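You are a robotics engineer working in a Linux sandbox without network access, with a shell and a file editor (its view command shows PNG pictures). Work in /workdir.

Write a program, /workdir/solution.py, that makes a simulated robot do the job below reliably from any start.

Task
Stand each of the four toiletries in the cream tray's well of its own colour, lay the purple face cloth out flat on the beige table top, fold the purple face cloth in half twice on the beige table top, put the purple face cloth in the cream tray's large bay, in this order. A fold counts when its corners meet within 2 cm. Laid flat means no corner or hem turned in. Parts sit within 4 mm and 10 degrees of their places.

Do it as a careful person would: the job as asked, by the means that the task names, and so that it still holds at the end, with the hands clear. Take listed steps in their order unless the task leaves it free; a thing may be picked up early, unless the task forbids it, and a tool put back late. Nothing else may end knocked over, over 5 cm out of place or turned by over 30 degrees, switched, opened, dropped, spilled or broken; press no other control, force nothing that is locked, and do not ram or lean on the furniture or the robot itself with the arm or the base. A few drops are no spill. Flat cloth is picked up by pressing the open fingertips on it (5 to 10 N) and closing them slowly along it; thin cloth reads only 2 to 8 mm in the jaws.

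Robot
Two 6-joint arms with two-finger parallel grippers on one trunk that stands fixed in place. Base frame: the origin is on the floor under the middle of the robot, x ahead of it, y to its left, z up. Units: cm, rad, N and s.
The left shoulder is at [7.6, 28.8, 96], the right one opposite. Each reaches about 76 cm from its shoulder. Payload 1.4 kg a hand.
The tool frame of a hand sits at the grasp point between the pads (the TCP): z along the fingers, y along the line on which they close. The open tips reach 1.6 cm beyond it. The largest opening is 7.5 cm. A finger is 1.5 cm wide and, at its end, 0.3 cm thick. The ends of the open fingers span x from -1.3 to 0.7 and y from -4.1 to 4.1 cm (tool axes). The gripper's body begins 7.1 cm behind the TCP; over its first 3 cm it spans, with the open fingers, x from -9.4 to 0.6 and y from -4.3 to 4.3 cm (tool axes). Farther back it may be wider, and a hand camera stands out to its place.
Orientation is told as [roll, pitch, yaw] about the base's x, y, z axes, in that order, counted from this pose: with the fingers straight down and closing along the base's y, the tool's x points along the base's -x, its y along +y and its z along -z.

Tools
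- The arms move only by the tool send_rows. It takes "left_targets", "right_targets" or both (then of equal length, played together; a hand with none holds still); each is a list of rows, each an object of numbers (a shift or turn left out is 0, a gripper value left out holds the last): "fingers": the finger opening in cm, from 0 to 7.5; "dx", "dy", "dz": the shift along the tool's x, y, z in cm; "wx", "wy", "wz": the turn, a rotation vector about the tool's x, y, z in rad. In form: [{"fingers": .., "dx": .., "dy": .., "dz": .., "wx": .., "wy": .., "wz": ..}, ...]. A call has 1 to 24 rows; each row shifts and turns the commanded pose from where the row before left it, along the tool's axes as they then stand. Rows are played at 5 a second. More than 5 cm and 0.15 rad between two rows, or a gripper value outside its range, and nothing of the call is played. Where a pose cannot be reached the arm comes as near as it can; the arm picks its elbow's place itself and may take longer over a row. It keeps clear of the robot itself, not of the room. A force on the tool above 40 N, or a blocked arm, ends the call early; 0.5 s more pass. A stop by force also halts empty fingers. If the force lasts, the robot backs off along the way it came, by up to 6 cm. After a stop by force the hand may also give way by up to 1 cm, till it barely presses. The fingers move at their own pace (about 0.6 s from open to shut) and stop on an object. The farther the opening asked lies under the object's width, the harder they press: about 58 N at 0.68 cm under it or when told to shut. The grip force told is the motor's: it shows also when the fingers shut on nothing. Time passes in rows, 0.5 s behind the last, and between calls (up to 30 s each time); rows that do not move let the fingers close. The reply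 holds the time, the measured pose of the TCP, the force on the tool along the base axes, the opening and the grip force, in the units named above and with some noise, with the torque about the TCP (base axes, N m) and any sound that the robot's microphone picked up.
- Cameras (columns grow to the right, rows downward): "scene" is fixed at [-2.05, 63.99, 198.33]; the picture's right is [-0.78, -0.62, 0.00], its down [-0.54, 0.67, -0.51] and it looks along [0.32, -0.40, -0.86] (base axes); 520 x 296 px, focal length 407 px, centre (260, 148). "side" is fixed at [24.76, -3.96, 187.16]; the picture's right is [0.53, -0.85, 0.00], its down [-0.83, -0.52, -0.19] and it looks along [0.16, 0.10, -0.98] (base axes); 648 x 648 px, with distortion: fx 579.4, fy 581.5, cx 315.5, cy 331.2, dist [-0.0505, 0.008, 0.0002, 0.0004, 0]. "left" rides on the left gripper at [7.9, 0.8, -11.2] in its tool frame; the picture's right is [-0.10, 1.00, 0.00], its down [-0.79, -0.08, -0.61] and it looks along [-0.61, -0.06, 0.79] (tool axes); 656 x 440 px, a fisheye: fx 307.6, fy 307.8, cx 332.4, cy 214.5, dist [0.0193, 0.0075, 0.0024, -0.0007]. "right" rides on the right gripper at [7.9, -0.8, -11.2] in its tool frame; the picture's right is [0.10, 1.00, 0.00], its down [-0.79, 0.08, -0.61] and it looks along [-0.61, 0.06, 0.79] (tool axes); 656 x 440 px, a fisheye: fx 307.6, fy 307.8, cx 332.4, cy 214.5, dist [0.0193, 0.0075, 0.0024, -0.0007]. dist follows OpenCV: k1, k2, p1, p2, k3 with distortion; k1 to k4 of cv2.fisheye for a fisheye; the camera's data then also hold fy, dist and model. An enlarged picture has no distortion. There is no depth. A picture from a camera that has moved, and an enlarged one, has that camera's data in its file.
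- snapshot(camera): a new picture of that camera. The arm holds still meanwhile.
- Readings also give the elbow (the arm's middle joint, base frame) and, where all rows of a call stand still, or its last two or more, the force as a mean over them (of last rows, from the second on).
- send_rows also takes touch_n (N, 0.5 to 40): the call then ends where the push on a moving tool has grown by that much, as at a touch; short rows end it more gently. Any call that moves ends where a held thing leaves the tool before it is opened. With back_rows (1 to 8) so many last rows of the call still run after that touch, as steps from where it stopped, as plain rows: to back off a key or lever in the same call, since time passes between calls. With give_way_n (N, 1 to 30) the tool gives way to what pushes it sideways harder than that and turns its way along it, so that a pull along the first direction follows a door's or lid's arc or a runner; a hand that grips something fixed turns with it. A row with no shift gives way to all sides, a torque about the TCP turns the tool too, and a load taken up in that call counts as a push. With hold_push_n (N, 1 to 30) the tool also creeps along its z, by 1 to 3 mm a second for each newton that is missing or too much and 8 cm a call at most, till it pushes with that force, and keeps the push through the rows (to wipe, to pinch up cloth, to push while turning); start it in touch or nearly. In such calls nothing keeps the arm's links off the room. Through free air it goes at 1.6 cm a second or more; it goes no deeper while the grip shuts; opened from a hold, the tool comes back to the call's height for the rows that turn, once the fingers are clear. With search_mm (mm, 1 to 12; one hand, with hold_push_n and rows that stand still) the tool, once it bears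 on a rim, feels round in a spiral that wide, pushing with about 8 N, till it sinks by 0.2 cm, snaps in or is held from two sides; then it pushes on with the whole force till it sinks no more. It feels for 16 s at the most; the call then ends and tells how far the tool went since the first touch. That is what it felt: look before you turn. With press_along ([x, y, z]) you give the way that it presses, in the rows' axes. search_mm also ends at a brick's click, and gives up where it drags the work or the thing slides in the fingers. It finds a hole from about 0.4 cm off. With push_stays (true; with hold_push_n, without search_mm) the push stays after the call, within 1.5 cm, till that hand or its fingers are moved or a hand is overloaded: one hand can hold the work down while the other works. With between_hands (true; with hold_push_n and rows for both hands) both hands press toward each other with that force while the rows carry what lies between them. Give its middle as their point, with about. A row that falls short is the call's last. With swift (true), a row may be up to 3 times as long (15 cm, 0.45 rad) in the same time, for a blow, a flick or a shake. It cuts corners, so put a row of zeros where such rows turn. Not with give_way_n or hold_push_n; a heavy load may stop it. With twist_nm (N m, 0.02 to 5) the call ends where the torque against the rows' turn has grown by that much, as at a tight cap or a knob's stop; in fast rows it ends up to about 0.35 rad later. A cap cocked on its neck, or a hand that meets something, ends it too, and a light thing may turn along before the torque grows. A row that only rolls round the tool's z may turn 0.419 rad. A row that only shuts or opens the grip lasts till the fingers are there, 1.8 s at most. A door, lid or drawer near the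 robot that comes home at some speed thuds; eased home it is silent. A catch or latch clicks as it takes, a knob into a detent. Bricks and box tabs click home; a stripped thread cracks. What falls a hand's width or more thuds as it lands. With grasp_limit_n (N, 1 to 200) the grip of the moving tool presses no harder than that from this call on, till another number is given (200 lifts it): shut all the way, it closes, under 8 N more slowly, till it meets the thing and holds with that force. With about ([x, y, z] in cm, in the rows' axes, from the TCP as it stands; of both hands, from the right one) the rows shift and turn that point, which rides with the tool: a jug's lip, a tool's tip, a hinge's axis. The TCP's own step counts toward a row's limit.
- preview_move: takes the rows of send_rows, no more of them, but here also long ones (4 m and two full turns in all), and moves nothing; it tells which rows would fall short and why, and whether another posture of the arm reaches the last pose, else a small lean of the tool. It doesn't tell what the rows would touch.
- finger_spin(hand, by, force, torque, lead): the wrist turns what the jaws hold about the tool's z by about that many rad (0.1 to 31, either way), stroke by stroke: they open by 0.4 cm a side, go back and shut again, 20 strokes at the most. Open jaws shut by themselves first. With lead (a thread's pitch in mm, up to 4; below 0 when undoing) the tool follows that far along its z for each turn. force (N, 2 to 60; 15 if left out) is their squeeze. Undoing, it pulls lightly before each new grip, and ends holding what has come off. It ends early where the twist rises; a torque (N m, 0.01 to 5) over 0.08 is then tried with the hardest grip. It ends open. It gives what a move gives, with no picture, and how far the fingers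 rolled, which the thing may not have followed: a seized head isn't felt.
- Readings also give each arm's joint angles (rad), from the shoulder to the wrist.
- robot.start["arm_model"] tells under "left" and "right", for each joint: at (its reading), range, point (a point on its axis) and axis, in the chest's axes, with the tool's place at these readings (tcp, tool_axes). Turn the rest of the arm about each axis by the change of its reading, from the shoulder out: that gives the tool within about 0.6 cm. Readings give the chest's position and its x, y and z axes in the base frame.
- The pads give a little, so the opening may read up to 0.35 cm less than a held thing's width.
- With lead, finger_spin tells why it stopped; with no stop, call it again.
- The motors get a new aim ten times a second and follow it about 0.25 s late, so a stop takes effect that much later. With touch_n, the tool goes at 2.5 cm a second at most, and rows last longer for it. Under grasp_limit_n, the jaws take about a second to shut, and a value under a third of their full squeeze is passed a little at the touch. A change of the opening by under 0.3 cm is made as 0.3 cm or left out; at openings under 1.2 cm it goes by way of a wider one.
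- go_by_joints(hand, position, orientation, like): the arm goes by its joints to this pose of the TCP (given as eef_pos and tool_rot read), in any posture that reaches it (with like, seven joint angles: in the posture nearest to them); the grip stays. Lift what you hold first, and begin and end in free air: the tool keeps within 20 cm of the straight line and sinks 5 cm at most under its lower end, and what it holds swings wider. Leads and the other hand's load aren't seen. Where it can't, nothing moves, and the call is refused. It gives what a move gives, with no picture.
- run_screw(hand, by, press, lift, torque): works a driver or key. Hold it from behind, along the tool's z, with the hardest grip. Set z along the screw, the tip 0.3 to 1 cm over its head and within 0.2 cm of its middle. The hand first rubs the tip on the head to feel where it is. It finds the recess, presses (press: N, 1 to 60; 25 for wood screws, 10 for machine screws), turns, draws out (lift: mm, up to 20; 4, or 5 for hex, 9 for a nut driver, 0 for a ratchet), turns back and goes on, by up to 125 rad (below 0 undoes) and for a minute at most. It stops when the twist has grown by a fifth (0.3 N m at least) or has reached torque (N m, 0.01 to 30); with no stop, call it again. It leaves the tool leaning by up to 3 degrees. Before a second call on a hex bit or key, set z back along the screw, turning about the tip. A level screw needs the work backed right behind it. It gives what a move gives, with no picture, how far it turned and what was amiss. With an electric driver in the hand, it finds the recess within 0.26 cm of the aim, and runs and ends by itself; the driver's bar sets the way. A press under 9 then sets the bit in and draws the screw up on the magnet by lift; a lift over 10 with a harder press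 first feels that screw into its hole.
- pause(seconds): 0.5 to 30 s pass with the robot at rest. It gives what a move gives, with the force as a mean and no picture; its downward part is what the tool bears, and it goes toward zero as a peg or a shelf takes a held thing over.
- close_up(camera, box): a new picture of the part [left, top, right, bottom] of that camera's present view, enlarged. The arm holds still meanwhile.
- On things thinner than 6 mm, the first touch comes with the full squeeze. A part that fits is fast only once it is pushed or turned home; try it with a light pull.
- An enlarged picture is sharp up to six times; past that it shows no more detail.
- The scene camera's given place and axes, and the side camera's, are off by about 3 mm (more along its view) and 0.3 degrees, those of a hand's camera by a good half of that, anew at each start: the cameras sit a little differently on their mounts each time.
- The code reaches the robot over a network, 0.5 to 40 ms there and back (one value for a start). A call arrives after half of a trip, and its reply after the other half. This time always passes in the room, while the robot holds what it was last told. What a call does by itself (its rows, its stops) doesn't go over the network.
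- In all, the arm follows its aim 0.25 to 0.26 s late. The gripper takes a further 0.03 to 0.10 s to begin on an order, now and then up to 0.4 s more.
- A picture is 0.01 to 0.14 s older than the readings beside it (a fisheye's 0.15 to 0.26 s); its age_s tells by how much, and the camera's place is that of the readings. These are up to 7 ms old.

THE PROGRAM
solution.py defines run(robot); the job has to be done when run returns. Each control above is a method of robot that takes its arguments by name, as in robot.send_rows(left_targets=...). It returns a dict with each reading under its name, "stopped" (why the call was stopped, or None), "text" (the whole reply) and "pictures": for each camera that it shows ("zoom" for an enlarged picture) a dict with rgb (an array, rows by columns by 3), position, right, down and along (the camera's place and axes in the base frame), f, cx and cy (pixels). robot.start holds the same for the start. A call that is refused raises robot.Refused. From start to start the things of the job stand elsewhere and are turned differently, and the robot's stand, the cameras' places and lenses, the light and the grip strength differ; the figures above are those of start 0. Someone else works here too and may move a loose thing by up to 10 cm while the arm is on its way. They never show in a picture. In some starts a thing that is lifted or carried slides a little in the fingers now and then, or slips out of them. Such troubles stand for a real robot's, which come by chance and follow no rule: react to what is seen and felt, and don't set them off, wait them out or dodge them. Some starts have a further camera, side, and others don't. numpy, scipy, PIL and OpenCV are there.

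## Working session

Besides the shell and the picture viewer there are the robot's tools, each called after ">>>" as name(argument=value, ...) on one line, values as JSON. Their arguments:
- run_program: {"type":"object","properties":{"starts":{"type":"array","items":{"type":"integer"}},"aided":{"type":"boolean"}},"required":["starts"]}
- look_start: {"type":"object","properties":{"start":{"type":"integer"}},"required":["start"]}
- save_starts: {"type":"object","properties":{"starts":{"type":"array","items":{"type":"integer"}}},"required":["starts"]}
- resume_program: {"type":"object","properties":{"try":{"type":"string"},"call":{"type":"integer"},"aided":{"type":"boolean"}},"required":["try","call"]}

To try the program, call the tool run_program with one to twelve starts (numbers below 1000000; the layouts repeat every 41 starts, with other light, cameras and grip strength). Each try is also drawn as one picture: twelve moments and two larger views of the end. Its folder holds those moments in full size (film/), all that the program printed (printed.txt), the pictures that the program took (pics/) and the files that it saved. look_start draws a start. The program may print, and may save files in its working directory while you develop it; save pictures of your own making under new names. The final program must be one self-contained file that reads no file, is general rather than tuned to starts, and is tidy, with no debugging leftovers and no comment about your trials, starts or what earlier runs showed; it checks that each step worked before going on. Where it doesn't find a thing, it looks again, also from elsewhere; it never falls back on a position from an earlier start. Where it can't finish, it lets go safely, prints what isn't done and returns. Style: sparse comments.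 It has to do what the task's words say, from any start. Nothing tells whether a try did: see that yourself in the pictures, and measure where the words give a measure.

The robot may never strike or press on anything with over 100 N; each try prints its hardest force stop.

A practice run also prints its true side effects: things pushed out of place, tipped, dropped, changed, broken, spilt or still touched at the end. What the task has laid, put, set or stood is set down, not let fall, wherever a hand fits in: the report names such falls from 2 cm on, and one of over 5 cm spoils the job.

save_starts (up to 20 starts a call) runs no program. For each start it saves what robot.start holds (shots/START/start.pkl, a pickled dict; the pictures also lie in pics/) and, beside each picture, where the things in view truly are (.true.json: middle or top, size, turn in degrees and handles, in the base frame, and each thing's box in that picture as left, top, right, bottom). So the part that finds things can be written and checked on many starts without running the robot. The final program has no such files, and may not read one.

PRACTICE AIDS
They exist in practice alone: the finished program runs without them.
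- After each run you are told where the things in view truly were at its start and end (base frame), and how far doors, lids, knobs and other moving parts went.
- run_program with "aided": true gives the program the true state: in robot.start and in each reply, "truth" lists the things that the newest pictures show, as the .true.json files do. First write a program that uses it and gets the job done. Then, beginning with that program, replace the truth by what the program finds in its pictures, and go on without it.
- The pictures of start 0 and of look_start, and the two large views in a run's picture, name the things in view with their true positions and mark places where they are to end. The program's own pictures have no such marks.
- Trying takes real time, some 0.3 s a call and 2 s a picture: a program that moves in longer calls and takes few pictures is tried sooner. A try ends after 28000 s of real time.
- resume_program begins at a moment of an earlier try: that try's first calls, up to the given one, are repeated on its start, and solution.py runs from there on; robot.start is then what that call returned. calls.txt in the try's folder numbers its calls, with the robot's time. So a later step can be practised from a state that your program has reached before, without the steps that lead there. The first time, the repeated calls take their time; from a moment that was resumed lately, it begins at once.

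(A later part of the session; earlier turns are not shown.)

```bash
cd /workdir; cat src/g_toiletries.py; cat src/d_find.py
```

```text
def grip_length(colour):
    return max(TOILETRIES[colour][1] - 3.0, 3.7)


def holds(colour, standing):
    """The ways to hold a toiletry: the fingers' angles to its axis, and its foot in tool axes."""
    if standing:
        leans, grip, deep = rad(np.arange(0, 56, 5)), grip_length(colour), 0.0
    else:
        r, h, _ = TOILETRIES[colour]
        leans, grip = (a.ravel() for a in np.meshgrid(rad(np.r_[-140:-34:5, 35:141:5]), [grip_length(colour) - 0.6, 0.45 * h, 1.8]))
        deep = max(2.3 - r, 0)
    return leans, np.c_[grip * np.sin(leans), 0 * leans, grip * np.cos(leans) + deep]


class Toiletries:
    """Finds the four toiletries and stands them in their wells."""

    def __init__(self, bot):
        self.bot, self.world = bot, bot.world
        self.cloth = np.zeros((0, 2))
        self.lost_at, self.failures, self.dice = {}, collections.Counter(), np.random.default_rng(0)

    def missing(self):
        held = {arm.held[0] for arm in self.bot.arms if arm.held}
        return set(TOILETRIES) - set(self.world.toiletries()) - held

    def note(self, view, may_lie=False):
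        world = self.world
        for colour in sorted(self.missing() | {c for c, (_, axis) in world.loose.items() if upright(axis)}):
            found = (sighting if may_lie and colour not in world.loose else find_toiletry)(view, colour, world)
            if found is not None:
                world.loose[colour] = found
        v, u = np.nonzero(grown(view.colour('purple'), -4)[::4, ::4])
        xy = view.on_plane(np.c_[u, v] * 4.0, TABLE_Z + 1)
        self.cloth = np.r_[self.cloth, xy[(world.on_table(xy) > 0) & (norm(xy - view.origin[:2]) < 45)][::5]]

    def survey(self):
        bot, world, left, right = self.bot, self.world, self.bot.left, self.bot.right
        bot.move(right, right.pose[0] + [-5, 0, 1])
        bot.play({left: [(np.array([26, 26, 98.0]), tool(0.0)), (np.array([21, 45, 98.0]), tool(0.0))],
                  right: [(np.array([19, -33, 98.0]), tool(0.0)), (np.array([20, -22, 98.0]), tool(0.4))]}, rest=2)
        views = [bot.look(arm) for arm in bot.arms]
        for turned, ahead in ((0.0, 13), (-0.8, 14), (0.8, 16)):
            targets = {arm: world.pose(name)[:2] if name in world.known else before_it
                       for arm, name, before_it in ((left, 'kit', [42, 45]), (right, 'red', [34, -12]))}
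            views += bot.watch(targets, turned, ahead)
        world.leaflet = find_leaflet(views + bot.room_views[:1], world.pose('table'))
        for view in views:
            self.note(view)

    def hunt(self):
        """Looks over the table from place after place till everything is found."""
        for turned in (0.0, 0.7, -0.7):
            views = self.bot.scan([self.lost_at[c] for c in sorted(self.missing()) if c in self.lost_at], turned)
            while self.missing() or 'kit' not in self.world.known:
                view = next(views, None)
                if view is None:
                    break
                self.note(view, may_lie=True)
        if self.missing() or 'kit' not in self.world.known:
            raise Hopeless('not found: ' + (', '.join(f'the {c} toiletry' for c in sorted(self.missing())) or 'the cream tray'))

    def stances(self, arm, colour, goal, leans, feet, spare, stretch=0.0):
        """For each way of holding the toiletry, the cost and the best pose of the hand when the toiletry is at `goal`."""
        foot, axis = goal
        if upright(axis):
            frame, spins = turn(arm.heading(foot) * UP), rad(np.arange(-135, 136, 15))
        else:
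            frame, spins = turn(bearing(axis) * UP) @ turn([0, math.acos(axis[2]), 0]), np.array([0, np.pi])
        R = frame @ tool(*np.meshgrid(spins, leans))
        p, opening = foot - apply(R, feet[:, None]), min(2 * TOILETRIES[colour][0] + spare, 7.5)
        gap = arm.room(p, R, opening, [colour], 0.95 - stretch)
        for up, elbow in ((3, 0.88), (7, 0.72)):
            if (gap > 0.15).any():
                gap[gap > 0.15] = np.minimum(gap[gap > 0.15], arm.room(p[gap > 0.15] + up * UP, R[gap > 0.15], opening, [colour], elbow - stretch))
        slant = np.arccos(np.clip(-R[..., 2, 2], -1, 1))
        cost = 1.5 / (np.clip(gap, 0.15, 2.0) + 0.3) + 0.3 * np.abs(wrap(facing(R) - arm.heading(foot)))
        cost = np.where((gap > 0.15) & (slant < 1.0), cost + 0.7 * np.abs(slant - 0.2) + 6 * np.maximum(slant - 0.55, 0), np.inf)
        # After repeated failures, chance lets another pose have its turn.
        best = np.arange(len(leans)), (cost + np.clip(self.failures[colour, arm.name] - 1, 0, 3) * self.dice.random(cost.shape)).argmin(1)
        return cost[best], p[best], R[best]

    def plans(self, colour, at, goals):
        """(cost, goal, the hand's pose at the pick, arm) for carrying the toiletry from `at` to these goals."""
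        leans, feet = holds(colour, upright(at[1]))
        plans = []
        for arm in [arm for arm in self.bot.arms if norm(at[0][:2] - arm.kin.base) < 72]:
            cost, p, R = self.stances(arm, colour, at, leans, feet, 2.4)
            k = np.nonzero(np.isfinite(cost))[0]
            for goal in [goal for goal in goals if len(k) and norm(goal[0][:2] - arm.kin.base) < 72]:
                total = cost[k] + self.stances(arm, colour, goal, leans[k], feet[k], 1.2)[0]
                plans.append((total.min() + 0.7 * self.failures[colour, arm.name], goal, (p[k[total.argmin()]], R[k[total.argmin()]]), arm))
        return [plan for plan in plans if np.isfinite(plan[0])]

    def bare_places(self, colour, near=(34, 6)):
        """Places between the arms with nothing about them, the best first."""
        world = self.world
        xy = np.stack(np.mgrid[29:53:3.0, -18:32:3.0], -1).reshape(-1, 2)
        room = np.minimum(world.clearance(lifted(xy, 75.0), [colour]), world.on_table(xy))
        room = np.minimum(room, box_distance(within(world.pose('kit'), xy), KIT_HALF))
        if len(self.cloth):
            room = np.minimum(room, norm(xy[:, None] - self.cloth).min(1))
        cost, places = np.where(room > 4, norm(xy - near) / 10 - np.minimum(room, 10), np.inf), []
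        while len(places) < 4 and np.isfinite(cost.min()):
            places.append(xy[cost.argmin()])
            cost[norm(xy - places[-1]) < 5] = np.inf
        return places

    def options(self, colour):
        """Plans into the well, else to a place from which it can be reached, else to lay the toiletry more handily."""
        at, seat = self.world.loose[colour], (self.world.seat(colour), UP)
        r, h, _ = TOILETRIES[colour]
        found = self.plans(colour, at, [seat]) if upright(at[1]) else []
        if any(plan[0] < 3.5 for plan in found):
            return found
        spots = [xy for xy in self.bare_places(colour) if not upright(at[1]) or norm(xy - at[0][:2]) > 7]
        for cost, goal, *rest in self.plans(colour, at, [(lifted(xy, TABLE_Z), UP) for xy in spots]):
            onward = min((plan[0] for plan in self.plans(colour, goal, [seat])), default=20)
            found.append((cost + onward + 0.4, goal, *rest))
        if not found and not upright(at[1]):
            goals = [(lifted(xy - a * h / 2, TABLE_Z + r), lifted(a, 0)) for xy in spots[:2] for a in circle(12)]
            found = [(cost + 8 + 3 * goal[1][:2] @ unit(goal[0][:2] - arm.kin.base), goal, grasp, arm)
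                     for cost, goal, grasp, arm in self.plans(colour, at, goals)]
        return found

    def choose(self):
        """The next toiletry and its plan; the short ones go first, so that the tall ones are not in their way."""
        options = []
        for rank, colour in enumerate(TOILETRIES):
            if colour in self.world.loose and not any(option[0] < 3.0 + 0.3 * rank for option in options):
                options += [(cost + 0.3 * rank, colour, *rest) for cost, *rest in self.options(colour)]
        if not options:
            self.world.loose.clear()
            raise Trouble('no toiletry can be reached')
        return min(options, key=lambda option: option[0])[1:]

    def lose(self, colour, xy):
        self.world.loose.pop(colour, None)
        self.world.filled.discard(colour)
        self.lost_at[colour] = xy[:2]

    def pick(self, arm, colour, grasp):
        bot, world = self.bot, self.world
        (r, h, _), (foot, axis), (p, R) = TOILETRIES[colour], world.loose[colour], grasp
        wide = min(2 * r + 2.4, 7.5)
        bot.go({arm: (lifted(p, foot[2] + (h + 3.5 if upright(axis) else r + 4.5)), R)}, fingers=wide, rest=2)
        view = bot.look(arm)
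        seen = find_toiletry(view, colour, world, foot, 14, not upright(axis)) or sighting(view, colour, world, foot, 20)
        if seen is None:
            self.lose(colour, foot)
            raise Trouble(f'the {colour} one is not where it was')
        world.loose[colour] = seen
        if norm((seen[0] - foot)[:2]) > 1.5 or seen[1] @ axis < 0.97:
            raise Trouble(f'the {colour} one has moved')
        swing = turn(np.cross(axis, seen[1]) * UP)
        p, R = seen[0] + swing @ (p - foot), swing @ R
        if not bot.play({arm: [(lifted(p, arm.pose[0][2] - 0.7), R), (p, R)]}, step=2.0, rest=1):
            raise Trouble(f'met something at the {colour} one')
        if norm(arm.pose[0] - p) > 0.2:
            bot.settle(arm, p, R, 0.2)
        bot.grip([arm], 2 * r * CAP_SHARE - 0.9, rest=3)
        if abs(arm.opening - 2 * r + 0.1) > 0.45:
            bot.grip([arm], 7.5 if arm.opening > 2 * r else wide, rest=2)
            self.lose(colour, foot)
            raise Trouble(f'the fingers did not close on the {colour} one')
        arm.hold(colour, seen[0] + ((arm.pose[0] - seen[0] - seen[1] * grip_length(colour)) @ R[:, 1]) * R[:, 1], seen[1])
        del world.loose[colour]

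    def measure(self, arm, view):
        """Finds how the toiletry sits in the fingers; it may have slid or swung in them."""
        colour, foot, axis = arm.load()
        p, R = arm.pose
        fits = []
        for slid, swung in itertools.product((0, 0.7, 1.4, 2.1, -0.7), (0, -0.12, 0.12, -0.3, 0.3)):
            swing = turn(swung * R[:, 1])
            fit = fit_toiletry(view, colour, p + swing @ (foot - p) - slid * UP, swing @ axis, [0.3, 0.3, 0.3], 0.05, (FLANK, BASE, SHOULDER))
            fits.append((fit[2].sum() - 0.15 * norm(fit[0] - foot), *fit))
            if fits[0][3][[BASE, SHOULDER]].min() > 0.7 and fits[0][3][FLANK] > 0.3:
                break
        score, foot, axis, shares = max(fits, key=lambda f: f[0])
        trace('load', self.bot, arm, view, foot, axis, shares)
        if score > 1.0:
            arm.hold(colour, foot, axis)

    def stance(self, arm, goal):
        """The best axes for the hand that brings its load to `goal`, or None."""
        colour, foot, axis = arm.held
        for stretch in (0.0, 0.2):
            cost, _, R = self.stances(arm, colour, goal, np.array([math.atan2(-axis[0], -axis[2])]), foot[None], 1.2, stretch)
            if np.isfinite(cost[0]):
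                return R[0]
        return None

    @staticmethod
    def bringing(arm, foot, axis, R):
        """The tool pose nearest to the axes R at which the load has this foot and axis."""
        now = R @ arm.held[2]
        R = turn(unit(np.cross(now, axis)) * math.acos(min(now @ axis, 1.0))) @ R
        return foot - R @ arm.held[1], R

    def gate(self, arm, colour, R):
        """A pose near the well from which the camera sees its ring clear of the toiletry's foot."""
        r, seat = TOILETRIES[colour][0], self.world.seat(colour)
        sight = unit(R @ (arm.held[1] - CAMERA))
        across_sight = unit(np.cross(np.cross(sight, UP), sight))
        for up in (4.5, 6.5, 9, 12):
            shift = max(0.8 - (2 * r + 0.5) * sight[2] - (up - 1.75) * norm(sight[:2]), 0)
            pose = self.bringing(arm, seat + up * UP + shift * across_sight, UP, R)
            if arm.room(*pose, arm.opening, elbow=0.72, flying=True) > 0.7:
                return pose
        return self.bringing(arm, seat + 5.5 * UP, UP, R)

    def lower(self, arm, foot, axis, R):
        """Sets the load down; tells whether it got all the way."""
        self.bot.move(arm, *self.bringing(arm, foot + 0.5 * UP, axis, R), step=1.0, press=True)
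        self.bot.move(arm, *self.bringing(arm, foot - 0.5 * UP, axis, R), step=0.5, rest=1, press=True)
        return arm.load()[1][2] < foot[2] + 0.7

    def feel_for_well(self, arm, seat):
        down = arm.read_R.T @ -UP
        self.bot.send({arm: [{}] * 3}, hold_push_n=7, search_mm=6, press_along=down.tolist())
        arm.aim = None
        return arm.load()[1][2] < seat[2] + 0.7

    def let_go(self, arm):
        colour, foot, axis = arm.load()
        r, h, _ = TOILETRIES[colour]
        self.bot.move(arm, arm.pose[0] - 0.1 * UP)
        self.bot.grip([arm], 2 * r + 1.2, rest=2)
        arm.held = None
        self.bot.rise({arm: foot[2] + (h + 3.5 if upright(axis) else r + 4.5)}, step=2.5, rest=2)
        return self.bot.look(arm)

    def line_up(self, arm, colour, R):
        """Brings the load just over its ring; False if the tray has moved."""
        bot, world = self.bot, self.world
        bot.go({arm: self.bringing(arm, world.seat(colour) + 3.6 * UP, UP, R)}, rest=0)
        for _ in range(3):
            goal = lifted(world.seat(colour), RING_Z + 0.7)
            bot.settle(arm, *self.bringing(arm, goal, UP, R), 0.07)
            bot.look(arm)
            if norm((world.seat(colour) - goal)[:2]) > 1.2:
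                return False
            if norm((arm.load()[1] - world.seat(colour))[:2]) < 0.1:
                break
        return True

    def insert(self, arm):
        bot, world, colour = self.bot, self.world, arm.held[0]
        for attempt in range(5):
            seat = world.seat(colour)
            R = self.stance(arm, (seat, UP))
            if R is None:
                break
            bot.make_way(arm, seat)
            bot.go({arm: self.gate(arm, colour, R)}, rest=2)
            view = bot.look(arm)
            self.measure(arm, view)
            if 'kit' not in view.confirms and attempt % 2 == 0:
                bot.watch({arm: world.pose('kit')[:2]})
                continue
            if norm(world.seat(colour) - seat) > 2 or not (self.line_up(arm, colour, R) or attempt == 4):
                continue
            if self.lower(arm, world.seat(colour), UP, R) or self.feel_for_well(arm, world.seat(colour)):
                world.filled.add(colour)
                if not is_seated(self.let_go(arm), colour, world):
                    self.check_wells([colour])
                return
            bot.rise({arm: arm.pose[0][2] + 2})
        raise Trouble(f'the {colour} one does not go into its well')

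    def set_down(self, arm, goal):
        (foot, axis), colour = goal, arm.held[0]
        R = self.stance(arm, goal)
        if R is None:
            raise Trouble(f'the {colour} one cannot be set down there')
        self.bot.make_way(arm, foot)
        self.bot.go({arm: self.bringing(arm, foot + 3 * UP, axis, R)}, rest=2)
        self.measure(arm, self.bot.look(arm))
        self.lower(arm, foot, axis, R)
        self.world.loose[colour] = goal
        view = self.let_go(arm)
        seen = find_toiletry(view, colour, self.world, foot, 5, not upright(axis)) or sighting(view, colour, self.world, foot, 20)
        self.world.loose[colour] = seen or goal

    def put_aside(self, arm):
        """Sets the load down on a bare place, upright if the hold allows it; failing that, where it is."""
        colour = arm.held[0]
        r, h, _ = TOILETRIES[colour]
        spots = self.bare_places(colour)
        goals = [(lifted(xy, TABLE_Z), UP) for xy in spots]
        goals += [(lifted(xy - a * h / 2, TABLE_Z + r), lifted(a, 0)) for xy in spots for a in circle(12)]
        goal = next((goal for goal in goals if self.stance(arm, goal) is not None), None)
        self.failures[colour, 'aside'] += 1
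        if goal is not None and self.failures[colour, 'aside'] % 3:
            return self.set_down(arm, goal)
        hull = cylinder(*arm.load(), 0)
        drop = hull[:, 2].min() - self.world.ground(hull.mean(0))
        self.bot.move(arm, arm.pose[0] - (drop + 0.3) * UP, step=1.0, rest=1, touch_n=12)
        self.lose(colour, arm.pose[0])
        self.let_go(arm)

    def free_hands(self):
        for arm in self.bot.arms:
            if arm.held and arm.holds():
                self.put_aside(arm)
            elif arm.held:
                self.lose(arm.held[0], arm.pose[0])
                arm.held = None

    def check_wells(self, colours):
        """Looks at the wells from up to three sides, and takes a toiletry that none shows seated for lost."""
        for turned in (0.0, 0.9, -0.9):
            if colours:
                view, = self.bot.watch({self.bot.left: np.mean([self.world.seat(c)[:2] for c in colours], 0)}, turned, 15)
                colours = [c for c in colours if not is_seated(view, c, self.world)]
        for colour in colours:
            self.lose(colour, self.world.seat(colour))
        return not colours

    def step(self):
        """Does the next thing; True once all four stand in their wells."""
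        self.free_hands()
        if len(self.world.filled) == len(TOILETRIES):
            return self.check_wells(sorted(TOILETRIES))
        self.hunt()
        colour, goal, grasp, arm = self.choose()
        trace('carry', self.bot, colour, arm.name, goal[0], goal[1], np.degrees(np.arccos(-grasp[1][2, 2])))
        to_well = norm(goal[0] - self.world.seat(colour)) < 1
        self.failures[colour, arm.name] += 1
        self.bot.make_way(arm, grasp[0], goal[0])
        self.pick(arm, colour, grasp)
        if to_well:
            self.insert(arm)
        else:
            self.set_down(arm, goal)
        self.failures[colour, arm.name] -= 1
        return False


CAP_SHARE = 0.85
CAP_HEIGHT = 1.45
FLANK, BASE, SHOULDER, CAP = range(4)
PARTS = np.repeat([FLANK, BASE, SHOULDER, CAP], [24, 14, 14, 24])


def upright(axis):
    return axis[2] > 0.8


def outline(colour, foot, axis, eye):
    """The edges of a toiletry as seen from `eye`, in the order of PARTS: points, tangents and outward directions."""
    r, h, _ = TOILETRIES[colour]
    height, body = (eye - foot) @ axis, h - CAP_HEIGHT
    front = eye - foot - axis * height
    graze = math.acos(min(r / norm(front), 0.9))
    front, side = unit(front), np.cross(axis, unit(front))

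    def ring(angles):
        return np.cos(angles)[:, None] * front + np.sin(angles)[:, None] * side

    flanks, arc = ring(np.repeat([-graze, graze], 12)), ring(np.linspace(-0.85, 0.85, 14) * graze)
    base = arc if height > 0 else ring(np.pi + np.linspace(-0.85, 0.85, 14) * (np.pi - graze))
    cap = ring(np.linspace(0, 2 * np.pi, 24, endpoint=False))
    points = foot + np.r_[flanks * r + np.tile(np.linspace(0.3, body - 0.3, 12), 2)[:, None] * axis, base * r + 0.08 * axis,
                          arc * r * (CAP_SHARE if height > body else 1) + body * axis, cap * r * CAP_SHARE + h * axis]
    tangents = np.r_[np.tile(axis, (24, 1)), np.cross(axis, np.r_[base, arc, cap])]
    outward = np.r_[flanks, base - axis, axis - np.sign(height - body) * arc, cap]
    return points, tangents, outward


def purity(view, colour):
    return strength(view, 'purple' if colour == 'pink' else colour) * 180 / (view.value + 20)


def fit_toiletry(view, colour, foot, axis, doubt, tilt=1e-4, parts=(FLANK, BASE, SHOULDER, CAP), reaches=(10, 5, 2.5)):
    """Refines a toiletry's foot and axis on its edges. Also gives the share of each part's edges that were found."""
    images, top = (purity(view, colour), view.rgb[..., 2].copy()), PARTS == CAP
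    information = np.diag(1 / np.square([*doubt, tilt, tilt]))
    x, basis, start = np.zeros(5), across(axis), (foot, axis)
    for reach in reaches:
        points, _, outward = outline(colour, foot, axis, view.origin)
        uv, ok = np.zeros((len(points), 2)), np.zeros(len(points), bool)
        for image, part in zip(images, (~top, top)):
            uv[part], ok[part] = view.edges(image, points[part], outward[part], reach, 4)
        clear = (view.at(view.gripper, points) < 0.1) & np.isin(PARTS, parts)
        ok &= clear & (sample(view.gripper, uv) < 0.1)
        d, pixels = view.rays(uv), view.focal[0] / view.zoom(points)
        for _ in range(4):
            points, tangents, _ = outline(colour, foot, axis, view.origin)
            normal = unit(np.cross(points - view.origin, tangents))
            r = (normal * d).sum(1) * pixels
            push = -normal * (pixels / norm(points - view.origin))[:, None]
            J = np.c_[push, (push @ basis.T) * ((points - foot) @ axis)[:, None]]
            weight = ok / (1 + (4 * r / reach) ** 2)
            x = x - np.linalg.solve(J.T @ (J * weight[:, None]) + information, J.T @ (r * weight) + information @ x)
            foot, axis = start[0] + x[:3], unit(start[1] + x[3:] @ basis)
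    return foot, axis, np.bincount(PARTS, ok & (np.abs(r) < 1.3)) / np.maximum(np.bincount(PARTS, clear), 9)


def likeness(view, colour, paint, feet, axes):
    """How well the colours of the view suit a toiletry at each of these poses, all upright or all lying."""
    r, h, _ = TOILETRIES[colour]
    top, lying = h - CAP_HEIGHT, not upright(axes[0])
    white = (view.saturation < 0.3) & (view.value > 60) & (view.coolness > (0.06 if lying else -0.05))
    feet, axes = feet[:, None], axes[:, None]
    front = unit(np.cross(axes, np.cross(view.origin - feet, axes)))
    rim = np.sign(((view.origin - feet) * axes).sum(-1))

    def seen(image, ahead, aside, up):
        ahead, aside, up = (np.array(a, float)[..., None] for a in np.broadcast_arrays(ahead, aside, up))
        return np.nan_to_num(view.at(image, feet + front * ahead + np.cross(axes, front) * aside + axes * up)).mean(1)

    a = np.tile([-1.0, -0.5, 0, 0.5, 1.0], 3)
    body = seen(paint, r * np.cos(a), r * np.sin(a), np.repeat([0.4, 0.7 if lying else top - 1.0, top - 0.3], 5))
    ahead = np.array([0, 0, 0, 0, 0, 0.8 * r, 0]) + rim * [0, 0, 0, 0, r + 0.3, 0, 0]
    spill = seen(paint, ahead, np.array([-1, 1, -1, 1, 0, 0, 0]) * (r + 0.7), [1, 1, top, top, -0.6, h - 0.4, h + lying])
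    cap = 1.5 * seen(white, CAP_SHARE * r * np.cos(a), CAP_SHARE * r * np.sin(a), h - 0.5) if lying else seen(white, *(circle(8) * 0.55 * r).T, h)
    return np.where(body > 0.2, body + 0.4 * cap - spill, 0)


def paint_of(view, colour, world):
    """Where the view shows this colour, apart from the empty well."""
    paint = blur(view.colour(colour), 1.0)
    if 'kit' in world.known and colour not in world.filled:
        ring = world.seat(colour)[:2] + circle(12) * (TOILETRIES[colour][0] + 1.2)
        paint[view.covered(np.r_[lifted(ring, FLOOR_Z), lifted(ring, RING_Z)])] = 0
    return paint


def find_toiletry(view, colour, world, near=None, radius=45.0, lying=False):
    """Foot and axis of an upright (or else a lying) toiletry in this view, or None."""
    (r, h, _), paint = TOILETRIES[colour], paint_of(view, colour, world)
    centre = view.origin[:2] if near is None else near[:2]
    grid = (centre + np.stack(np.mgrid[-radius:radius:0.4, -radius:radius:0.4], -1)).reshape(-1, 2)
    grid = grid[(world.on_table(grid) > 0.5) & (norm(grid - view.origin[:2]) < 45)]
    grid = grid[world.from_leaflet(grid) > 0]
    if not len(grid):
        return None
    shoulder = h - CAP_HEIGHT - 0.5
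    probes = lifted(grid, TABLE_Z + r) if lying else lifted(grid + r * unit(view.origin[:2] - grid), FLOOR_Z + shoulder)
    keep = np.nan_to_num(view.at(grown(paint > 0.3, 3 if lying else 8), probes)) > 0
    if not keep.any():
        return None
    if lying:
        probes, axes = probes[keep][::keep.sum() // 800 + 1], lifted(circle(36), 0)
        feet, axes = (probes[:, None] - 0.5 * axes).reshape(-1, 3), np.tile(axes, (len(probes), 1))
    else:
        feet = lifted(grid[keep][::keep.sum() // 20000 + 1], FLOOR_Z)
        axes = np.tile(UP, (len(feet), 1))
    score, fits = likeness(view, colour, paint, feet, axes), []
    for _ in range(8 if lying else 3):
        k = score.argmax()
        if score[k] < 0.55:
            break
        start = lifted(feet[k], world.ground(feet[k]) + r * lying)
        foot, axis, shares = fit_toiletry(view, colour, start, axes[k], (1.0, 1.0, 0.2), 0.08 if lying else 0.005)
        if shares[:CAP].sum() > 0.9 and shares.sum() > 1.5:
            suits = 4 * likeness(view, colour, paint, foot[None], axis[None])[0] if lying else score[k]
            fits.append((shares.sum() + shares[FLANK] + suits, foot, axis))
        score[(norm(feet - feet[k]) < 2) & (axes @ axes[k] > 0.9)] = 0
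    if not fits:
        return None
    _, foot, axis = max(fits, key=lambda f: f[0])
    return (foot, axis) if lying else (foot + (axis - UP) * (h - 3), UP)


def sighting(view, colour, world, near=None, radius=45.0):
    """Foot and axis of a toiletry that may stand or lie, or None."""
    found = filter(None, (find_toiletry(view, colour, world, near, radius, lying) for lying in (False, True)))
    paint = paint_of(view, colour, world)
    return max(found, key=lambda at: likeness(view, colour, paint, at[0][None], at[1][None])[0] + 0.2 * at[1][2], default=None)


def is_seated(view, colour, world):
    """Whether the toiletry is seen standing on the floor of its well."""
    seat = world.seat(colour)
    fits = [fit_toiletry(view, colour, seat + up * UP, UP, (0.3, 0.3, 0.3), 0.01, (FLANK, SHOULDER, CAP)) for up in (0, RING_Z - FLOOR_Z)]
    foot, _, shares = max(fits, key=lambda f: f[2].sum() + f[2][SHOULDER])
    trace('seated', None, colour, foot - seat, shares)
    return shares.sum() > 0.9 and norm((foot - seat)[:2]) < 1.0 and foot[2] < seat[2] + 0.9
```

```bash
cd /workdir; cat src/i_hands.py
```

```text
LEANS = rad(np.arange(-15, 41, 5))
# How far inside the cloth the jaws' middle starts and ends, their opening, the hand's roll before and after,
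# how deep it is aimed, and the least that the jaws read with all layers in them.
Scoop = collections.namedtuple('Scoop', 'start end opening rolls depth least')


def awkwardness(lean, gap):
    """What it costs a hand on the table top to lean so and to have only this much room."""
    return np.where(gap > 0.1, np.maximum(lean, -3 * lean) + 0.5 / (np.clip(gap, 0.1, 1.5) + 0.3), np.inf)


def aimed(heading, lean, yaw):
    """Fingers leaning toward `heading`, and turned about themselves to face `yaw`."""
    return tool(heading, lean) @ turn(np.asarray(heading - yaw)[..., None] * UP)


def rolled(R, inward, roll):
    """Tool axes tipped so that the fingers point `inward` by this angle."""
    return turn(-roll * lifted(left_of(inward), 0)) @ R


def yielding(arm, xy, depth):
    """How far the soft arm slides outward when it is aimed `depth` under the table top."""
    return 0.022 * depth * (norm(xy - arm.kin.base) - 20) * unit(xy - arm.kin.base)


class ClothHands:
    """Looks at the cloth, pinches it, carries it and lets it go."""
    OPEN, NARROW, EMPTY = 3.5, 3.2, 0.135
    SCOOPS = {2: Scoop(0.5, 3.0, 5.0, rad([8, 14]), 1.5, 0.3), 4: Scoop(2.7, 4.6, 7.2, rad([17, 24]), 1.0, 0.45)}

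    def __init__(self, bot):
        self.bot, self.world = bot, bot.world
        self.setbacks, self.dice = 0, np.random.default_rng(0)

    def whim(self, *shape):
        """A random cost that grows with each setback in a row, so that the next try differs."""
        return 0.4 * self.setbacks * self.dice.random(shape)

    def viewpoint(self, arm, centre, aside):
        """(cost, pose) from which this hand's camera takes in the cloth about `centre`."""
        side = np.sign(arm.kin.base[1])
        back, shift, yaw, lean = (a.ravel() for a in np.meshgrid([22, 18, 27, 33], np.array([0, 6, 13, -6]), rad([0, 20, 40, -15]), rad([20, 30])))
        yaw = -side * (yaw + 0.012 * aside)
        R = tool(yaw, lean)
        eye = centre + np.c_[-back, side * (aside + shift)]
        p = lifted(eye, 101.0) - (R @ CAMERA) * [1, 1, 0]
        cost = np.abs(back - 22 - 25 * (lean - 0.35)) / 10 + np.abs(shift) / 10 + np.abs(yaw - bearing(centre - eye) * 0.4) + lean + self.whim(len(lean))
        cost[(arm.room(p, R, self.OPEN, elbow=0.7) < 2) | (norm(p[:, :2] - arm.kin.base) < 17)] = np.inf
        return cost.min(), (p[cost.argmin()], R[cost.argmin()])

    def observe(self, centre, z):
        """The cloth's whole outline at the height z, looked for about `centre`; None if it is not there."""
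        bot, views, target = self.bot, [], centre
        for aside in (17, 22, 13):
            options = {arm: self.viewpoint(arm, target, aside) for arm in bot.arms}
            if max(cost for cost, _ in options.values()) > 2.2:
                arm = min(bot.arms, key=lambda a: norm(target - a.kin.base))
                options = {arm: self.viewpoint(arm, target, 14 - aside)}
                if not np.isfinite(options[arm][0]):
                    options[arm] = 0, bot.lookout(arm, target, ahead=aside)
                bot.make_way(arm, options[arm][1][0])
            bot.go({arm: pose for arm, (_, pose) in options.items()}, fingers=7.5, rest=2)
            views += [bot.look(arm) for arm in options]
            outline = Outline(views, centre, z=z)
            if not outline.found:
                return None
            trace('outline', bot, outline)
            if outline.seen.mean() > 0.93:
                break
            centre = outline.centre
            target = (centre + outline.ring[~outline.seen].mean(0)) / 2
        return outline

    def pinch_axes(self, arm, xy, yaw=None, low=74.5):
        """(cost, tool axes) for a pinch at `xy` with both fingertips level, facing `yaw` or the reverse if possible."""
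        heading = arm.heading(xy)
        wanted = heading if yaw is None else heading + wrap(yaw - heading, np.pi)
        yaws, leans = (a.ravel() for a in np.meshgrid(wanted + rad([0, -12, 12, -25, 25, -45, 45, -70, 70]), LEANS))
        R = tool(yaws, leans)
        gap = np.min([arm.room(*by_tip(lifted(xy, z), R), self.OPEN, elbow=elbow) for z, elbow in ((low, 1.0), (81, 0.8))], 0)
        cost = awkwardness(leans, gap) + np.abs(yaws - wanted) - 0.28
        return cost.min(), R[cost.argmin()]

    def edge_axes(self, arm, spots, opening, roll=0.0, ignore=()):
        """(cost, level tool axes at the first spot) for each of the two ways to close across an edge
        that passes through the spots, [(xy, inward), ...]."""
        turns, leans = np.meshgrid([np.pi / 2, -np.pi / 2], LEANS)
        gap, low = 9.0, 74.5 + opening / 2 * math.sin(roll)
        for xy, inward in spots:
            R = rolled(tool(bearing(inward) + turns, leans), inward, roll)
            for z, elbow in ((low, 1.0), (81, 0.8)):
                gap = np.minimum(gap, arm.room(*by_tip(lifted(xy, z), R), opening, ignore, elbow))
        yaws = bearing(spots[0][1]) + turns
        cost = awkwardness(leans, gap) + 0.25 * np.abs(wrap(yaws - arm.heading(spots[0][0])))
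        return [(cost[k, j], tool(yaws[k, j], leans[k, j])) for j, k in enumerate(cost.argmin(0)) if np.isfinite(cost[k, j])]

    def leans(self, arm, xy, inward, side, stops):
        """What each of the LEANS costs a hand that closes across a hem and passes the stops, (way inward, height, roll, opening)."""
        yaw, gap = bearing(inward) + side * np.pi / 2, np.full(len(LEANS), 9.0)
        for s, z, roll, opening in stops:
            if gap.max() > 0.1:
                pose = by_tip(lifted(xy + s * inward, z), rolled(tool(yaw, LEANS), inward, roll))
                gap = np.minimum(gap, arm.room(*pose, opening, elbow=1.0 if z < 80 else 0.8))
        return awkwardness(LEANS, gap) + 0.15 * abs(wrap(yaw - arm.heading(xy)))

    def apart(self, poses):
        """The clearance between the two hands at these poses."""
        (a, ra), (b, rb) = (arm.balls(arm.kin.inverse(p, R)[0], self.OPEN) for arm, (p, R) in poses.items())
        return (norm(a[:, None] - b) - ra[:, None] - rb).min()

    def hover(self, spots, opening=7.5):
        """Takes the hands over their spots, {arm: (xy, tool axes)}, and gives their views."""
        bot = self.bot
        goals = {arm: by_tip(lifted(xy, 81.0), R) for arm, (xy, R) in spots.items()}
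        if len(goals) == 1:
            bot.make_way(*goals.keys(), *(g[0] for g in goals.values()))
        if any(arm.room(*pose, opening) < 0.5 for arm, pose in goals.items()):
            opening = self.OPEN
        bot.go(goals, fingers=opening, rest=2)
        return {arm: bot.look(arm) for arm in goals}

    def close_on(self, spots, opening=OPEN, depth=1.7):
        """Presses the open fingertips on the cloth and shuts them. Gives the hands that caught nothing."""
        bot = self.bot
        bot.play({arm: [by_tip(lifted(xy, 77.0), R)] for arm, (xy, R) in spots.items()}, step=2.5, fingers=opening, rest=1)
        bot.play({arm: [by_tip(lifted(xy - yielding(arm, xy, max(d, 0)), TABLE_Z - d), R) for d in (-1.2, min(-0.3, depth), depth)]
                  for arm, (xy, R) in spots.items()}, step=1.5, rest=1, press=True)
        bot.grip(spots, 0.0)
        trace('pinch', bot, spots)
        return [arm for arm in spots if arm.opening < self.EMPTY]

    def close_on_top(self, spots, layers, attempt):
        """Like `close_on` for the top layer alone: each try presses a little harder, till the fingers catch something."""
        todo = list(spots)
        for depth in np.arange(0.5 - 0.55 * layers, 1.5, 0.35):
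            todo = self.close_on({arm: spots[arm] for arm in todo}, self.NARROW, depth)
            if not todo:
                break
        thick = {arm: spot for arm, spot in spots.items() if arm.opening > 0.58 and attempt < 2}
        if thick:
            self.smooth_out(thick, self.NARROW)
        return todo + list(thick)

    def smooth_out(self, spots, opening):
        """Undoes a pinch: presses the pleat down again and opens the fingers along the cloth."""
        bot = self.bot
        bot.play({arm: [by_tip(lifted(xy - yielding(arm, xy, 1.2), TABLE_Z - 1.2), R)] for arm, (xy, R) in spots.items()}, step=1.5, rest=1, press=True)
        bot.grip(spots, opening + 0.5)
        bot.rise({arm: arm.pose[0][2] + 2.5 for arm in spots}, step=2.5)

    def pinch(self, corners, inset=2.0, layers=1):
        """Pinches the cloth at its corners, {arm: (corner, tool axes)}. Gives the corners as they were last seen."""
        bot, todo, corners = self.bot, list(corners), dict(corners)
        for attempt in range(4):
            spots = {arm: (corners[arm][0].at + inset * corners[arm][0].inward, corners[arm][1]) for arm in todo}
            if attempt:
                bot.grip(todo, self.OPEN)
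                bot.rise({arm: arm.pose[0][2] + 6.5 for arm in todo})
                for arm, (xy, R) in spots.items():
                    spots[arm] = xy, self.along_weave(arm, corners[arm][0], xy, R)
                    bot.play({arm: [by_tip(lifted(xy, 81.0), spots[arm][1])]}, fingers=7.5, rest=2)
            views = {arm: bot.look(arm) for arm in todo} if attempt else self.hover(spots)
            for arm, view in views.items():
                old, R = corners[arm][0], spots[arm][1]
                close = Outline([view], old.at, 16)
                corner = close.nearest(old.at, 3.0) if close.found else None
                trace('close', bot, arm, close, old, corner)
                if corner is None and not (close.found and norm(close.ring - old.at).min() < 1.5):
                    raise Trouble('the cloth has shifted')
                corners[arm] = corner or old, R
                spots[arm] = corners[arm][0].at + (inset + 0.3 * attempt) * corners[arm][0].inward, R
            todo = self.close_on(spots) if layers == 1 else self.close_on_top(spots, layers, attempt)
            if not todo:
                return {arm: corner for arm, (corner, _) in corners.items()}
        raise Trouble('the fingers catch no cloth')

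    def along_weave(self, arm, corner, xy, R):
        """Other axes than R that close along an edge of the corner, as the cloth pleats best that way; R if there are none."""
        other = self.bot.other(arm)
        for edge in sorted(corner.edges, key=lambda edge: abs(abs(wrap(bearing(edge) - facing(R), np.pi)) - 1.0)):
            cost, axes = self.pinch_axes(arm, xy, bearing(edge))
            if np.isfinite(cost) and self.apart({arm: by_tip(lifted(xy, 76), axes), other: other.pose}) > 3:
                return axes
        return R

    def scoop(self, arm, edge, inward, R, layers):
        """Takes hold of two layers at a hem, or of four at a corner: one finger presses on them while the other comes in along the table top."""
        bot, (start, end, opening, rolls, depth, least) = self.bot, self.SCOOPS[layers]
        view = self.hover({arm: (edge + start * inward, rolled(R, inward, rolls[0]))})[arm]
        hems = [(edge, inward)]
        if layers == 4:
            a, b = toward(bearing(inward) + rad([45, -45]))
            hems = [(edge + 6 * a, b), (edge + 6 * b, a)]
        shifts = [hem_shift(view, *hem) for hem in hems]
        if None in shifts:
            raise Trouble('the cloth has shifted')
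        edge = edge + sum(shift * way for shift, (_, way) in zip(shifts, hems))

        def pose(width, z):
            roll = math.asin(min(opening * math.sin(rolls[0]) / max(width, 1), math.sin(rolls[1])))
            xy = edge + (end + (start - end) * width / opening) * inward
            return by_tip(lifted(xy - yielding(arm, xy, max(TABLE_Z - z, 0)), z + max(width, 1) / 2 * math.sin(roll)), rolled(R, inward, roll))

        bot.play({arm: [pose(opening, 78.2)]}, step=2.5, fingers=opening, rest=1)
        for z in TABLE_Z - depth * np.array([1, 0.5, 0.1]):
            widths = np.linspace(min(arm.opening, opening), 0, 9)
            down = [pose(widths[0], level) for level in (75.4, 74.4, z)]
            done = (bot.play({arm: down[2 * (arm.tip[2] < 76):]}, step=1.5, rest=1, press=True)
                    and bot.play({arm: [pose(w, z) for w in widths[1:]]}, fingers=widths, rest=3, press=True))
            if done:
                break
        trace('scoop', bot, {arm: (edge, inward, R)})
        if not done or not least < arm.opening < 2.5 or (arm.tip[:2] - edge) @ inward < end - 1.6:
            self.slip_out(arm, -2 * inward, opening)
            raise Trouble('the fingers did not get all layers')

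    def reaching(self, arm, tip, yaw):
        """The pose with the fingertips at `tip`, facing `yaw`, that leans the least; None if there is none."""
        heading, leans = arm.heading(tip), np.arange(0, 1.0, 0.03)
        p, R = by_tip(tip, aimed(heading, leans, heading + np.clip(wrap(yaw - heading), -1.85, 1.85)))
        q, margin = arm.kin.inverse(p, R)
        good = (margin > 0.16) & (q[:, 2] > (0.95 if tip[2] < 80 else 0.8))
        return (p[good.argmax()], R[good.argmax()]) if good.any() else None

    def carrying(self, arm, tip, yaw):
        """Like `reaching`, but gives up some of the yaw or of the distance where need be."""
        tip, heading = np.asarray(tip, float), arm.heading(tip)
        for short, share in itertools.product(np.arange(0, 7.0), (1, 0.6, 0)):
            pose = self.reaching(arm, tip - lifted(short * toward(heading), 0), heading + share * wrap(yaw - heading))
            if pose:
                return pose
        raise Trouble(f'the {arm.name} hand does not reach that far')

    def carry(self, ways, step=2.5, rest=0):
        """Moves hands that hold cloth through their poses, {arm: [pose, ...]}."""
        for _ in range(4):
            if self.bot.play(ways, step=step, rest=rest, press=True) or any(arm.opening < self.EMPTY for arm in ways):
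                break
            if self.bot.forced:
                raise Trouble(f'stopped with the cloth: {self.bot.stopped}')
            done = min(np.argmin([norm(p - arm.pose[0]) for p, _ in way]) for arm, way in ways.items())
            ways = {arm: way[min(done + ('short' in self.bot.stopped), len(way) - 1):] for arm, way in ways.items()}
        if any(arm.opening < self.EMPTY for arm in ways):
            raise Trouble('the cloth has left the fingers')

    def release(self, arms):
        self.bot.grip(arms, self.OPEN)
        self.bot.rise({arm: arm.pose[0][2] + 7 for arm in arms}, step=2.5)

    def slip_out(self, arm, way, opening):
        """Lets go of a scooped hem, drawing the lower finger from under it."""
        p, R = arm.pose
        share = next((s for s in (1, 0.6, 0.3) if arm.room(p + lifted(s * way, 0), R, opening, elbow=0.6) > 0.2), 0)
        self.bot.move(arm, p + lifted(share * way, 0), fingers=opening, rest=2)
        self.bot.rise({arm: arm.pose[0][2] + 7}, step=2.5)

    def slide(self, xy, way, top):
        """Presses the open fingertips on a stack of this height and slides it along."""
        bot = self.bot
        cost, R, arm = min(((*self.pinch_axes(arm, xy, bearing(way), top), arm) for arm in bot.arms), key=lambda option: option[0])
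        if not np.isfinite(cost):
            raise Trouble('the cloth cannot be reached')
        self.hover({arm: (xy, R)})
        stops = [(xy, top + 1.5), (xy, top - 2.0), (xy + way, top - 2.0)]
        bot.play({arm: [by_tip(lifted(at, z), R) for at, z in stops]}, step=1.0, fingers=self.OPEN, rest=2)
        bot.rise({arm: arm.pose[0][2] + 7}, step=2.5)

    def let_go(self):
        """Lays down whatever a failed step has left in the fingers."""
        arms = [arm for arm in self.bot.arms if arm.opening < 2.0]
        holding = [arm for arm in arms if arm.opening >= self.EMPTY and arm.tip[2] > 79]
        ways = {}
        for arm in holding:
            for z in (76.0, 80.0, 88.0):
                pose = self.reaching(arm, lifted([max(arm.tip[0] - 0.4 * (arm.tip[2] - z), 31), arm.tip[1]], z), facing(arm.pose[1]))
                if pose and arm.room(*pose, self.OPEN) > 0.3:
                    ways[arm] = [pose]
                    break
        if ways:
            self.bot.play(ways, step=2.5)
        if arms:
            self.release(arms)
```

```bash
cd /workdir; grep -n "load\|seated\|carry" runs/078_start521/printed.txt | cut -c1-260 | head -30; grep -n "def trace" -A60 src/x_trace.py | grep -n "load" -A10 | head -30
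```

```text
16:64-    elif kind == 'load':
17-65-        arm, v, foot, axis, share = a; c = arm.held[0]; t = _S['T'].get(NAMES[c]); k = _S['T'].get('cream shower kit tray')
18-66-        seat = placed(bot.world.pose('kit'), well(c)); extra = ''
19-67-        if t and k: extra = 'true', np.array(t['centre'][:2]) - placed(np.r_[k['centre'][:2], rad(k['yaw'])], well(c)), t.get('foot_top_z'), t.get('tilt')
20:68-        say(' load', c, 'off', foot[:2] - seat, 'z', foot[2], 'tilt', np.degrees(axis[:2]), 'moved', foot - arm.load()[1], 'share', share, *extra)
21-69-    elif kind == 'outline':
22-70-        o = a[0]; k = keep(draw(o, corners()), 'o'); t = _S['T'].get('purple face cloth', {})
23-71-        pickle.dump(dict(ring=o.ring, seen=o.seen, T=t, views=list(range(_S['n'] - len(o.views) + 1, _S['n'] + 1)), centre=o.centre), open('o%02d.pkl' % k, 'wb'))
24-72-        say('OUTLINE', k, 'seen', o.seen.mean(), 'area', o.area / CLOTH_SIDE ** 2, 'open', t.get('lies_open'), t.get('own_corners'), 'call', _S['calls'])
25-73-    elif kind == 'close':
26-74-        arm, o, old, c = a
27-75-        if o.found:
28-76-            o.centre = old.at; k = keep(draw(o, corners(), half=8, marks=[old.at]), 'n')
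29-77-        say(' close', arm.name, _S.get('k'), 'shift', c and c.at - old.at, c and c.squareness, 'true', corners() is not None and norm(corners()[:, :2] - (c or old).at).min())
30-78-    elif kind == 'pinch':
```

```bash
cd /workdir; cat src/x_trace.py | sed -n 1,234p | cut -c1-200 | head -150
```

```text
import pickle, time, traceback
_log = open('log.txt', 'w') if __name__ != '__main__' else None
_S = dict(t=0, n=0, T={}, t0=time.time(), calls=0)
np.set_printoptions(suppress=True, linewidth=200, precision=2)
NAMES = dict(blue='shower gel bottle', orange='shampoo bottle', pink='hand cream jar', green='deodorant stick')


def say(*a):
    _log.write('%5.1f ' % _S['t'] + ' '.join(str(round(x, 2) if isinstance(x, float) else x) for x in a) + '\n'); _log.flush()


def spy(robot):
    for name in ('send_rows', 'snapshot', 'pause', 'close_up'):
        def wrapped(_f=getattr(robot, name), **k):
            r = _f(**k); _S['calls'] += 1
            for t in r.get('truth', []): _S['T'][t['name']] = t
            _S['t'] = r.get('time_s', _S['t'])
            return r
        setattr(robot, name, wrapped)
    for t in robot.start.get('truth', []): _S['T'][t['name']] = t


def draw(o,C=None,size=300,half=24,marks=()):
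    g=np.stack(np.meshgrid(np.linspace(half,-half,size),np.linspace(half,-half,size)),-1)[...,::-1]+o.centre
    im=np.zeros((size,size,3))
    for v in o.views[::-1]:
        s=v.at(v.raw,lifted(g,74.3));ok=np.isfinite(s[...,0])&((v.at(v.hidden,lifted(g,74.3))<.5)|(im.sum(2)==0));im[ok]=s[ok]
    im=im.astype(np.uint8).copy();px=lambda p:tuple(((half-(np.array(p)[:2]-o.centre))[::-1]*size/2/half).astype(int).tolist())
    for p,s in zip(o.ring[::3],o.seen[::3]):im[min(max(px(p)[1],0),size-1),min(max(px(p)[0],0),size-1)]=(0,255,0) if s else (255,0,0)
    for c in o.corners:cv2.circle(im,px(c.at),3,(0,255,255),1);cv2.putText(im,'%.0f'%(10*c.squareness),px(c.at-3*c.inward),0,.4,(0,0,0),1)
    if C is not None:
        for i,p in enumerate(C):cv2.circle(im,px(p),2,(255,255,0),-1);cv2.putText(im,str(i),px(np.array(p[:2])+[.5,-.7]),0,.35,(255,255,0),1)
    for p in marks:cv2.drawMarker(im,px(p),(255,0,0),1,8,1)
    return im


def corners():
    return np.array(_S['T']['purple face cloth']['own_corners']) if 'purple face cloth' in _S['T'] else None


def keep(im, tag):
    _S['k'] = _S.get('k', 0) + 1
    cv2.imwrite('c%02d_%s.png' % (_S['k'], tag), np.ascontiguousarray(im[:, :, ::-1]))
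    return _S['k']


def trace(kind, bot, *a):
    if kind == 'force':
        bot.force = np.array(a[0].get(bot.name + '_mean force', a[0][bot.name + '_contact_force']))
    elif kind == 'still':
        say('  still', '%.2f' % a)
    elif kind == 'send':
        rows, reply = a
        say('  send', _S['calls'], [(m.name[0], len(r), m.pose[0].round(2).tolist(), m.opening, m.force.round().tolist()) for m, r in rows.items()], (bot.stopped or '')[:110])
        if _S.get('cine'):
            cine(bot, _S['cine'])
    elif kind == 'look':
        arm, v = a; _S['n'] += 1; W = bot.world
        pickle.dump(dict(x=W.x, known=W.known, filled=W.filled, loose=W.loose, leaflet=W.leaflet, cov=W.cov, slack=arm.slack, calls=_S['calls'], origin=v.origin, axes=v.axes, tint=v.tint, arm=arm.name
                         pic=dict(rgb=cv2.imencode('.jpg', v.raw[:, :, ::-1], [1, 97])[1], f=v.focal[0], fy=v.focal[1], cx=v.centre[0], cy=v.centre[1], dist=v.dist), T=_S['T']), open('v%03d.pkl' % _S[
        say(' look', _S['n'], arm.name, [len(g[1]) for g in v.fit.lines], v.confirms, 'kit', W.pose('kit'), 'red', W.pose('red'), 'sl', np.degrees(arm.slack).round(1), 'real', round(time.time() - _S['
    elif kind == 'load':
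        arm, v, foot, axis, share = a; c = arm.held[0]; t = _S['T'].get(NAMES[c]); k = _S['T'].get('cream shower kit tray')
        seat = placed(bot.world.pose('kit'), well(c)); extra = ''
        if t and k: extra = 'true', np.array(t['centre'][:2]) - placed(np.r_[k['centre'][:2], rad(k['yaw'])], well(c)), t.get('foot_top_z'), t.get('tilt')
        say(' load', c, 'off', foot[:2] - seat, 'z', foot[2], 'tilt', np.degrees(axis[:2]), 'moved', foot - arm.load()[1], 'share', share, *extra)
    elif kind == 'outline':
        o = a[0]; k = keep(draw(o, corners()), 'o'); t = _S['T'].get('purple face cloth', {})
        pickle.dump(dict(ring=o.ring, seen=o.seen, T=t, views=list(range(_S['n'] - len(o.views) + 1, _S['n'] + 1)), centre=o.centre), open('o%02d.pkl' % k, 'wb'))
        say('OUTLINE', k, 'seen', o.seen.mean(), 'area', o.area / CLOTH_SIDE ** 2, 'open', t.get('lies_open'), t.get('own_corners'), 'call', _S['calls'])
    elif kind == 'close':
        arm, o, old, c = a
        if o.found:
            o.centre = old.at; k = keep(draw(o, corners(), half=8, marks=[old.at]), 'n')
        say(' close', arm.name, _S.get('k'), 'shift', c and c.at - old.at, c and c.squareness, 'true', corners() is not None and norm(corners()[:, :2] - (c or old).at).min())
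    elif kind == 'pinch':
        say(' PINCH', [(m.name[0], m.opening, (m.tip - lifted(xy, 0)).round(1).tolist(), m.force.round().tolist(), round(math.degrees(facing(R))), round(math.degrees(math.acos(min(1, -R[2, 2]))))) for
    elif kind == 'under':
        arm, o, end, c = a
        if o.found:
            o.centre = end; keep(draw(o, corners(), half=8, marks=[end]), 'u')
        say(' under', arm.name, _S.get('k'), 'shift', c and c.at - end, c and c.squareness, 'true', cs())
    elif kind == 'laid':
        say(' laid', [(m.name[0], (m.tip - lifted(xy, 0)).round(1).tolist()) for m, xy in a[0].items()], cs())
    elif kind == 'lower':
        say(' LOWER', _S['calls'], [(m.name[0], l and round(float(l), 2), round(float(a[1][m]), 1), m.opening) for m, l in a[0].items()], 'hem', a[2], 'view', _S['n'], cs())
    elif kind == 'scoop':
        say(' SCOOP', [(m.name[0], m.opening, round(float((m.tip[:2] - e) @ i), 1), round(math.degrees(facing(R))), round(math.degrees(math.acos(min(1, -R[2, 2])))), m.force.round().tolist()) for m, (
    elif kind == 'peek':
        v, xy, outward = a; _S['k'] = _S.get('k', 0) + 1; p = dict(v.picture); p['rgb'] = cv2.imencode('.png', p['rgb'][:, :, ::-1])[1]
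        pickle.dump(dict(pic=p, C=corners(), at=xy, outward=outward, tint=v.tint, view=_S['n'], stage=_S.get('stage')), open('z%02d.pkl' % _S['k'], 'wb'))
        say(' peek', _S['k'], xy, (v.picture['position'] - lifted(xy, 75)).round(1))
    elif kind == 'mid':
        if corners() is None: return
        spots, = a; c = corners()[:, :2]
        if min(m.opening for m in spots) > 2:
            q = near_and_far(c); _S['idx'] = np.array([[norm(c - p).argmin() for p in pair] for pair in q]); _S['mids'] = q.mean(0); _S['ahead'] = unit((q[1] - q[0]).sum(0))
        ahead = _S['ahead']
        say(' MID', [(m.name[0], 'aim', round(float((xy - mid) @ ahead), 2), 'tip', round(float((m.tip[:2] - mid) @ ahead), 2), round(float((m.tip[:2] - mid) @ left_of(ahead)), 1), m.opening) for (m, 
    elif kind == 'hang':
        bot.robot.snapshot(camera='left'); r = bot.robot.snapshot(camera='right')
        if corners() is not None: say(' HANG', [(m.tip.round(1).tolist(), m.opening) for m in bot.arms], (corners()[_S['idx'].T.ravel()] - np.repeat([m.tip for m in bot.arms], 2, 0)).round(1).tolist()
    elif kind == 'tent':
        spots, cc = a
        bot.play({arm: [by_tip(lifted(xy, 76.0), R)] for arm, (xy, R) in spots.items()}, step=1.5, rest=2)
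        a = mismatch(bot, cc),
        if corners() is None: return say(' TENT', a[0].round(2).tolist())
        c = corners()[:, :2][_S['idx']]; along = unit((bot.left.tip - bot.right.tip)[:2])
        true = [[(2 * m.tip[:2] - c[0, k] - c[1, k]) @ left_of(along), (c[0, k] - c[1, k]) @ along, norm(c[0, k] - c[1, k])] for k, m in enumerate(bot.arms)]
        say(' TENT', a[0].round(2).tolist(), 'true', np.round(true, 2).tolist(), [m.opening for m in bot.arms], 'view', _S['n'])
    elif kind == 'bottles':
        say('BOTTLES', _S['calls'], truth_bottles())
    elif kind == 'glance':
        if _S.get('filming'): [bot.look(m) for m in bot.arms]
    elif kind == 'film':
        if _S.get('filming'):
            film(bot.robot, a[0][:2] - [8, 0], 20, cam='scene')
    elif kind == 'stage':
        _S['stage'] = a
        say('STAGE', _S['calls'], *a, corners() is not None and spread4(), cs())
        if a[0] and 'idx' in _S: say('FOLD', a[0], *(fold1() if a[0] == 1 else fold2(a[2])))
    elif kind == 'trouble':
        say('TROUBLE', _S['calls'], str(a[0])[:150], '' if isinstance(a[0], Trouble) else traceback.format_exc()[-900:])
    else:
        say(kind, _S['calls'], *a)


def mismatch(bot, corners):
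    along, shifts = unit((bot.left.tip - bot.right.tip)[:2]), []
    for k, arm in enumerate(bot.arms):
        close, middle = Outline([bot.look(arm)], arm.tip, 20), corners[:, k].mean(0)
        near, far = (close.nearest(middle + 0.87 * (xy - middle), 3.5) if close.found else None for xy in corners[:, k])
        shifts.append([(2 * arm.tip[:2] - near.at - far.at) @ left_of(along), (near.at - far.at) @ along] if near and far else [np.nan] * 2)
    return np.array(shifts)


def cs():
    c = corners()
    return None if c is None else c.round(1).tolist()


def truth_bottles():
    k = _S['T'].get('cream shower kit tray')
    return k and {c: ((np.array(_S['T'][n]['centre'][:2]) - placed(np.r_[k['centre'][:2], rad(k['yaw'])], well(c))).round(1).tolist(), _S['T'][n]['foot_top_z'][0]) for c, n in NAMES.items()}


def film(robot, centre, half=22, tag='f', cam=None):
    cam = cam or ('side' if _S.get('side', True) else 'scene')
```

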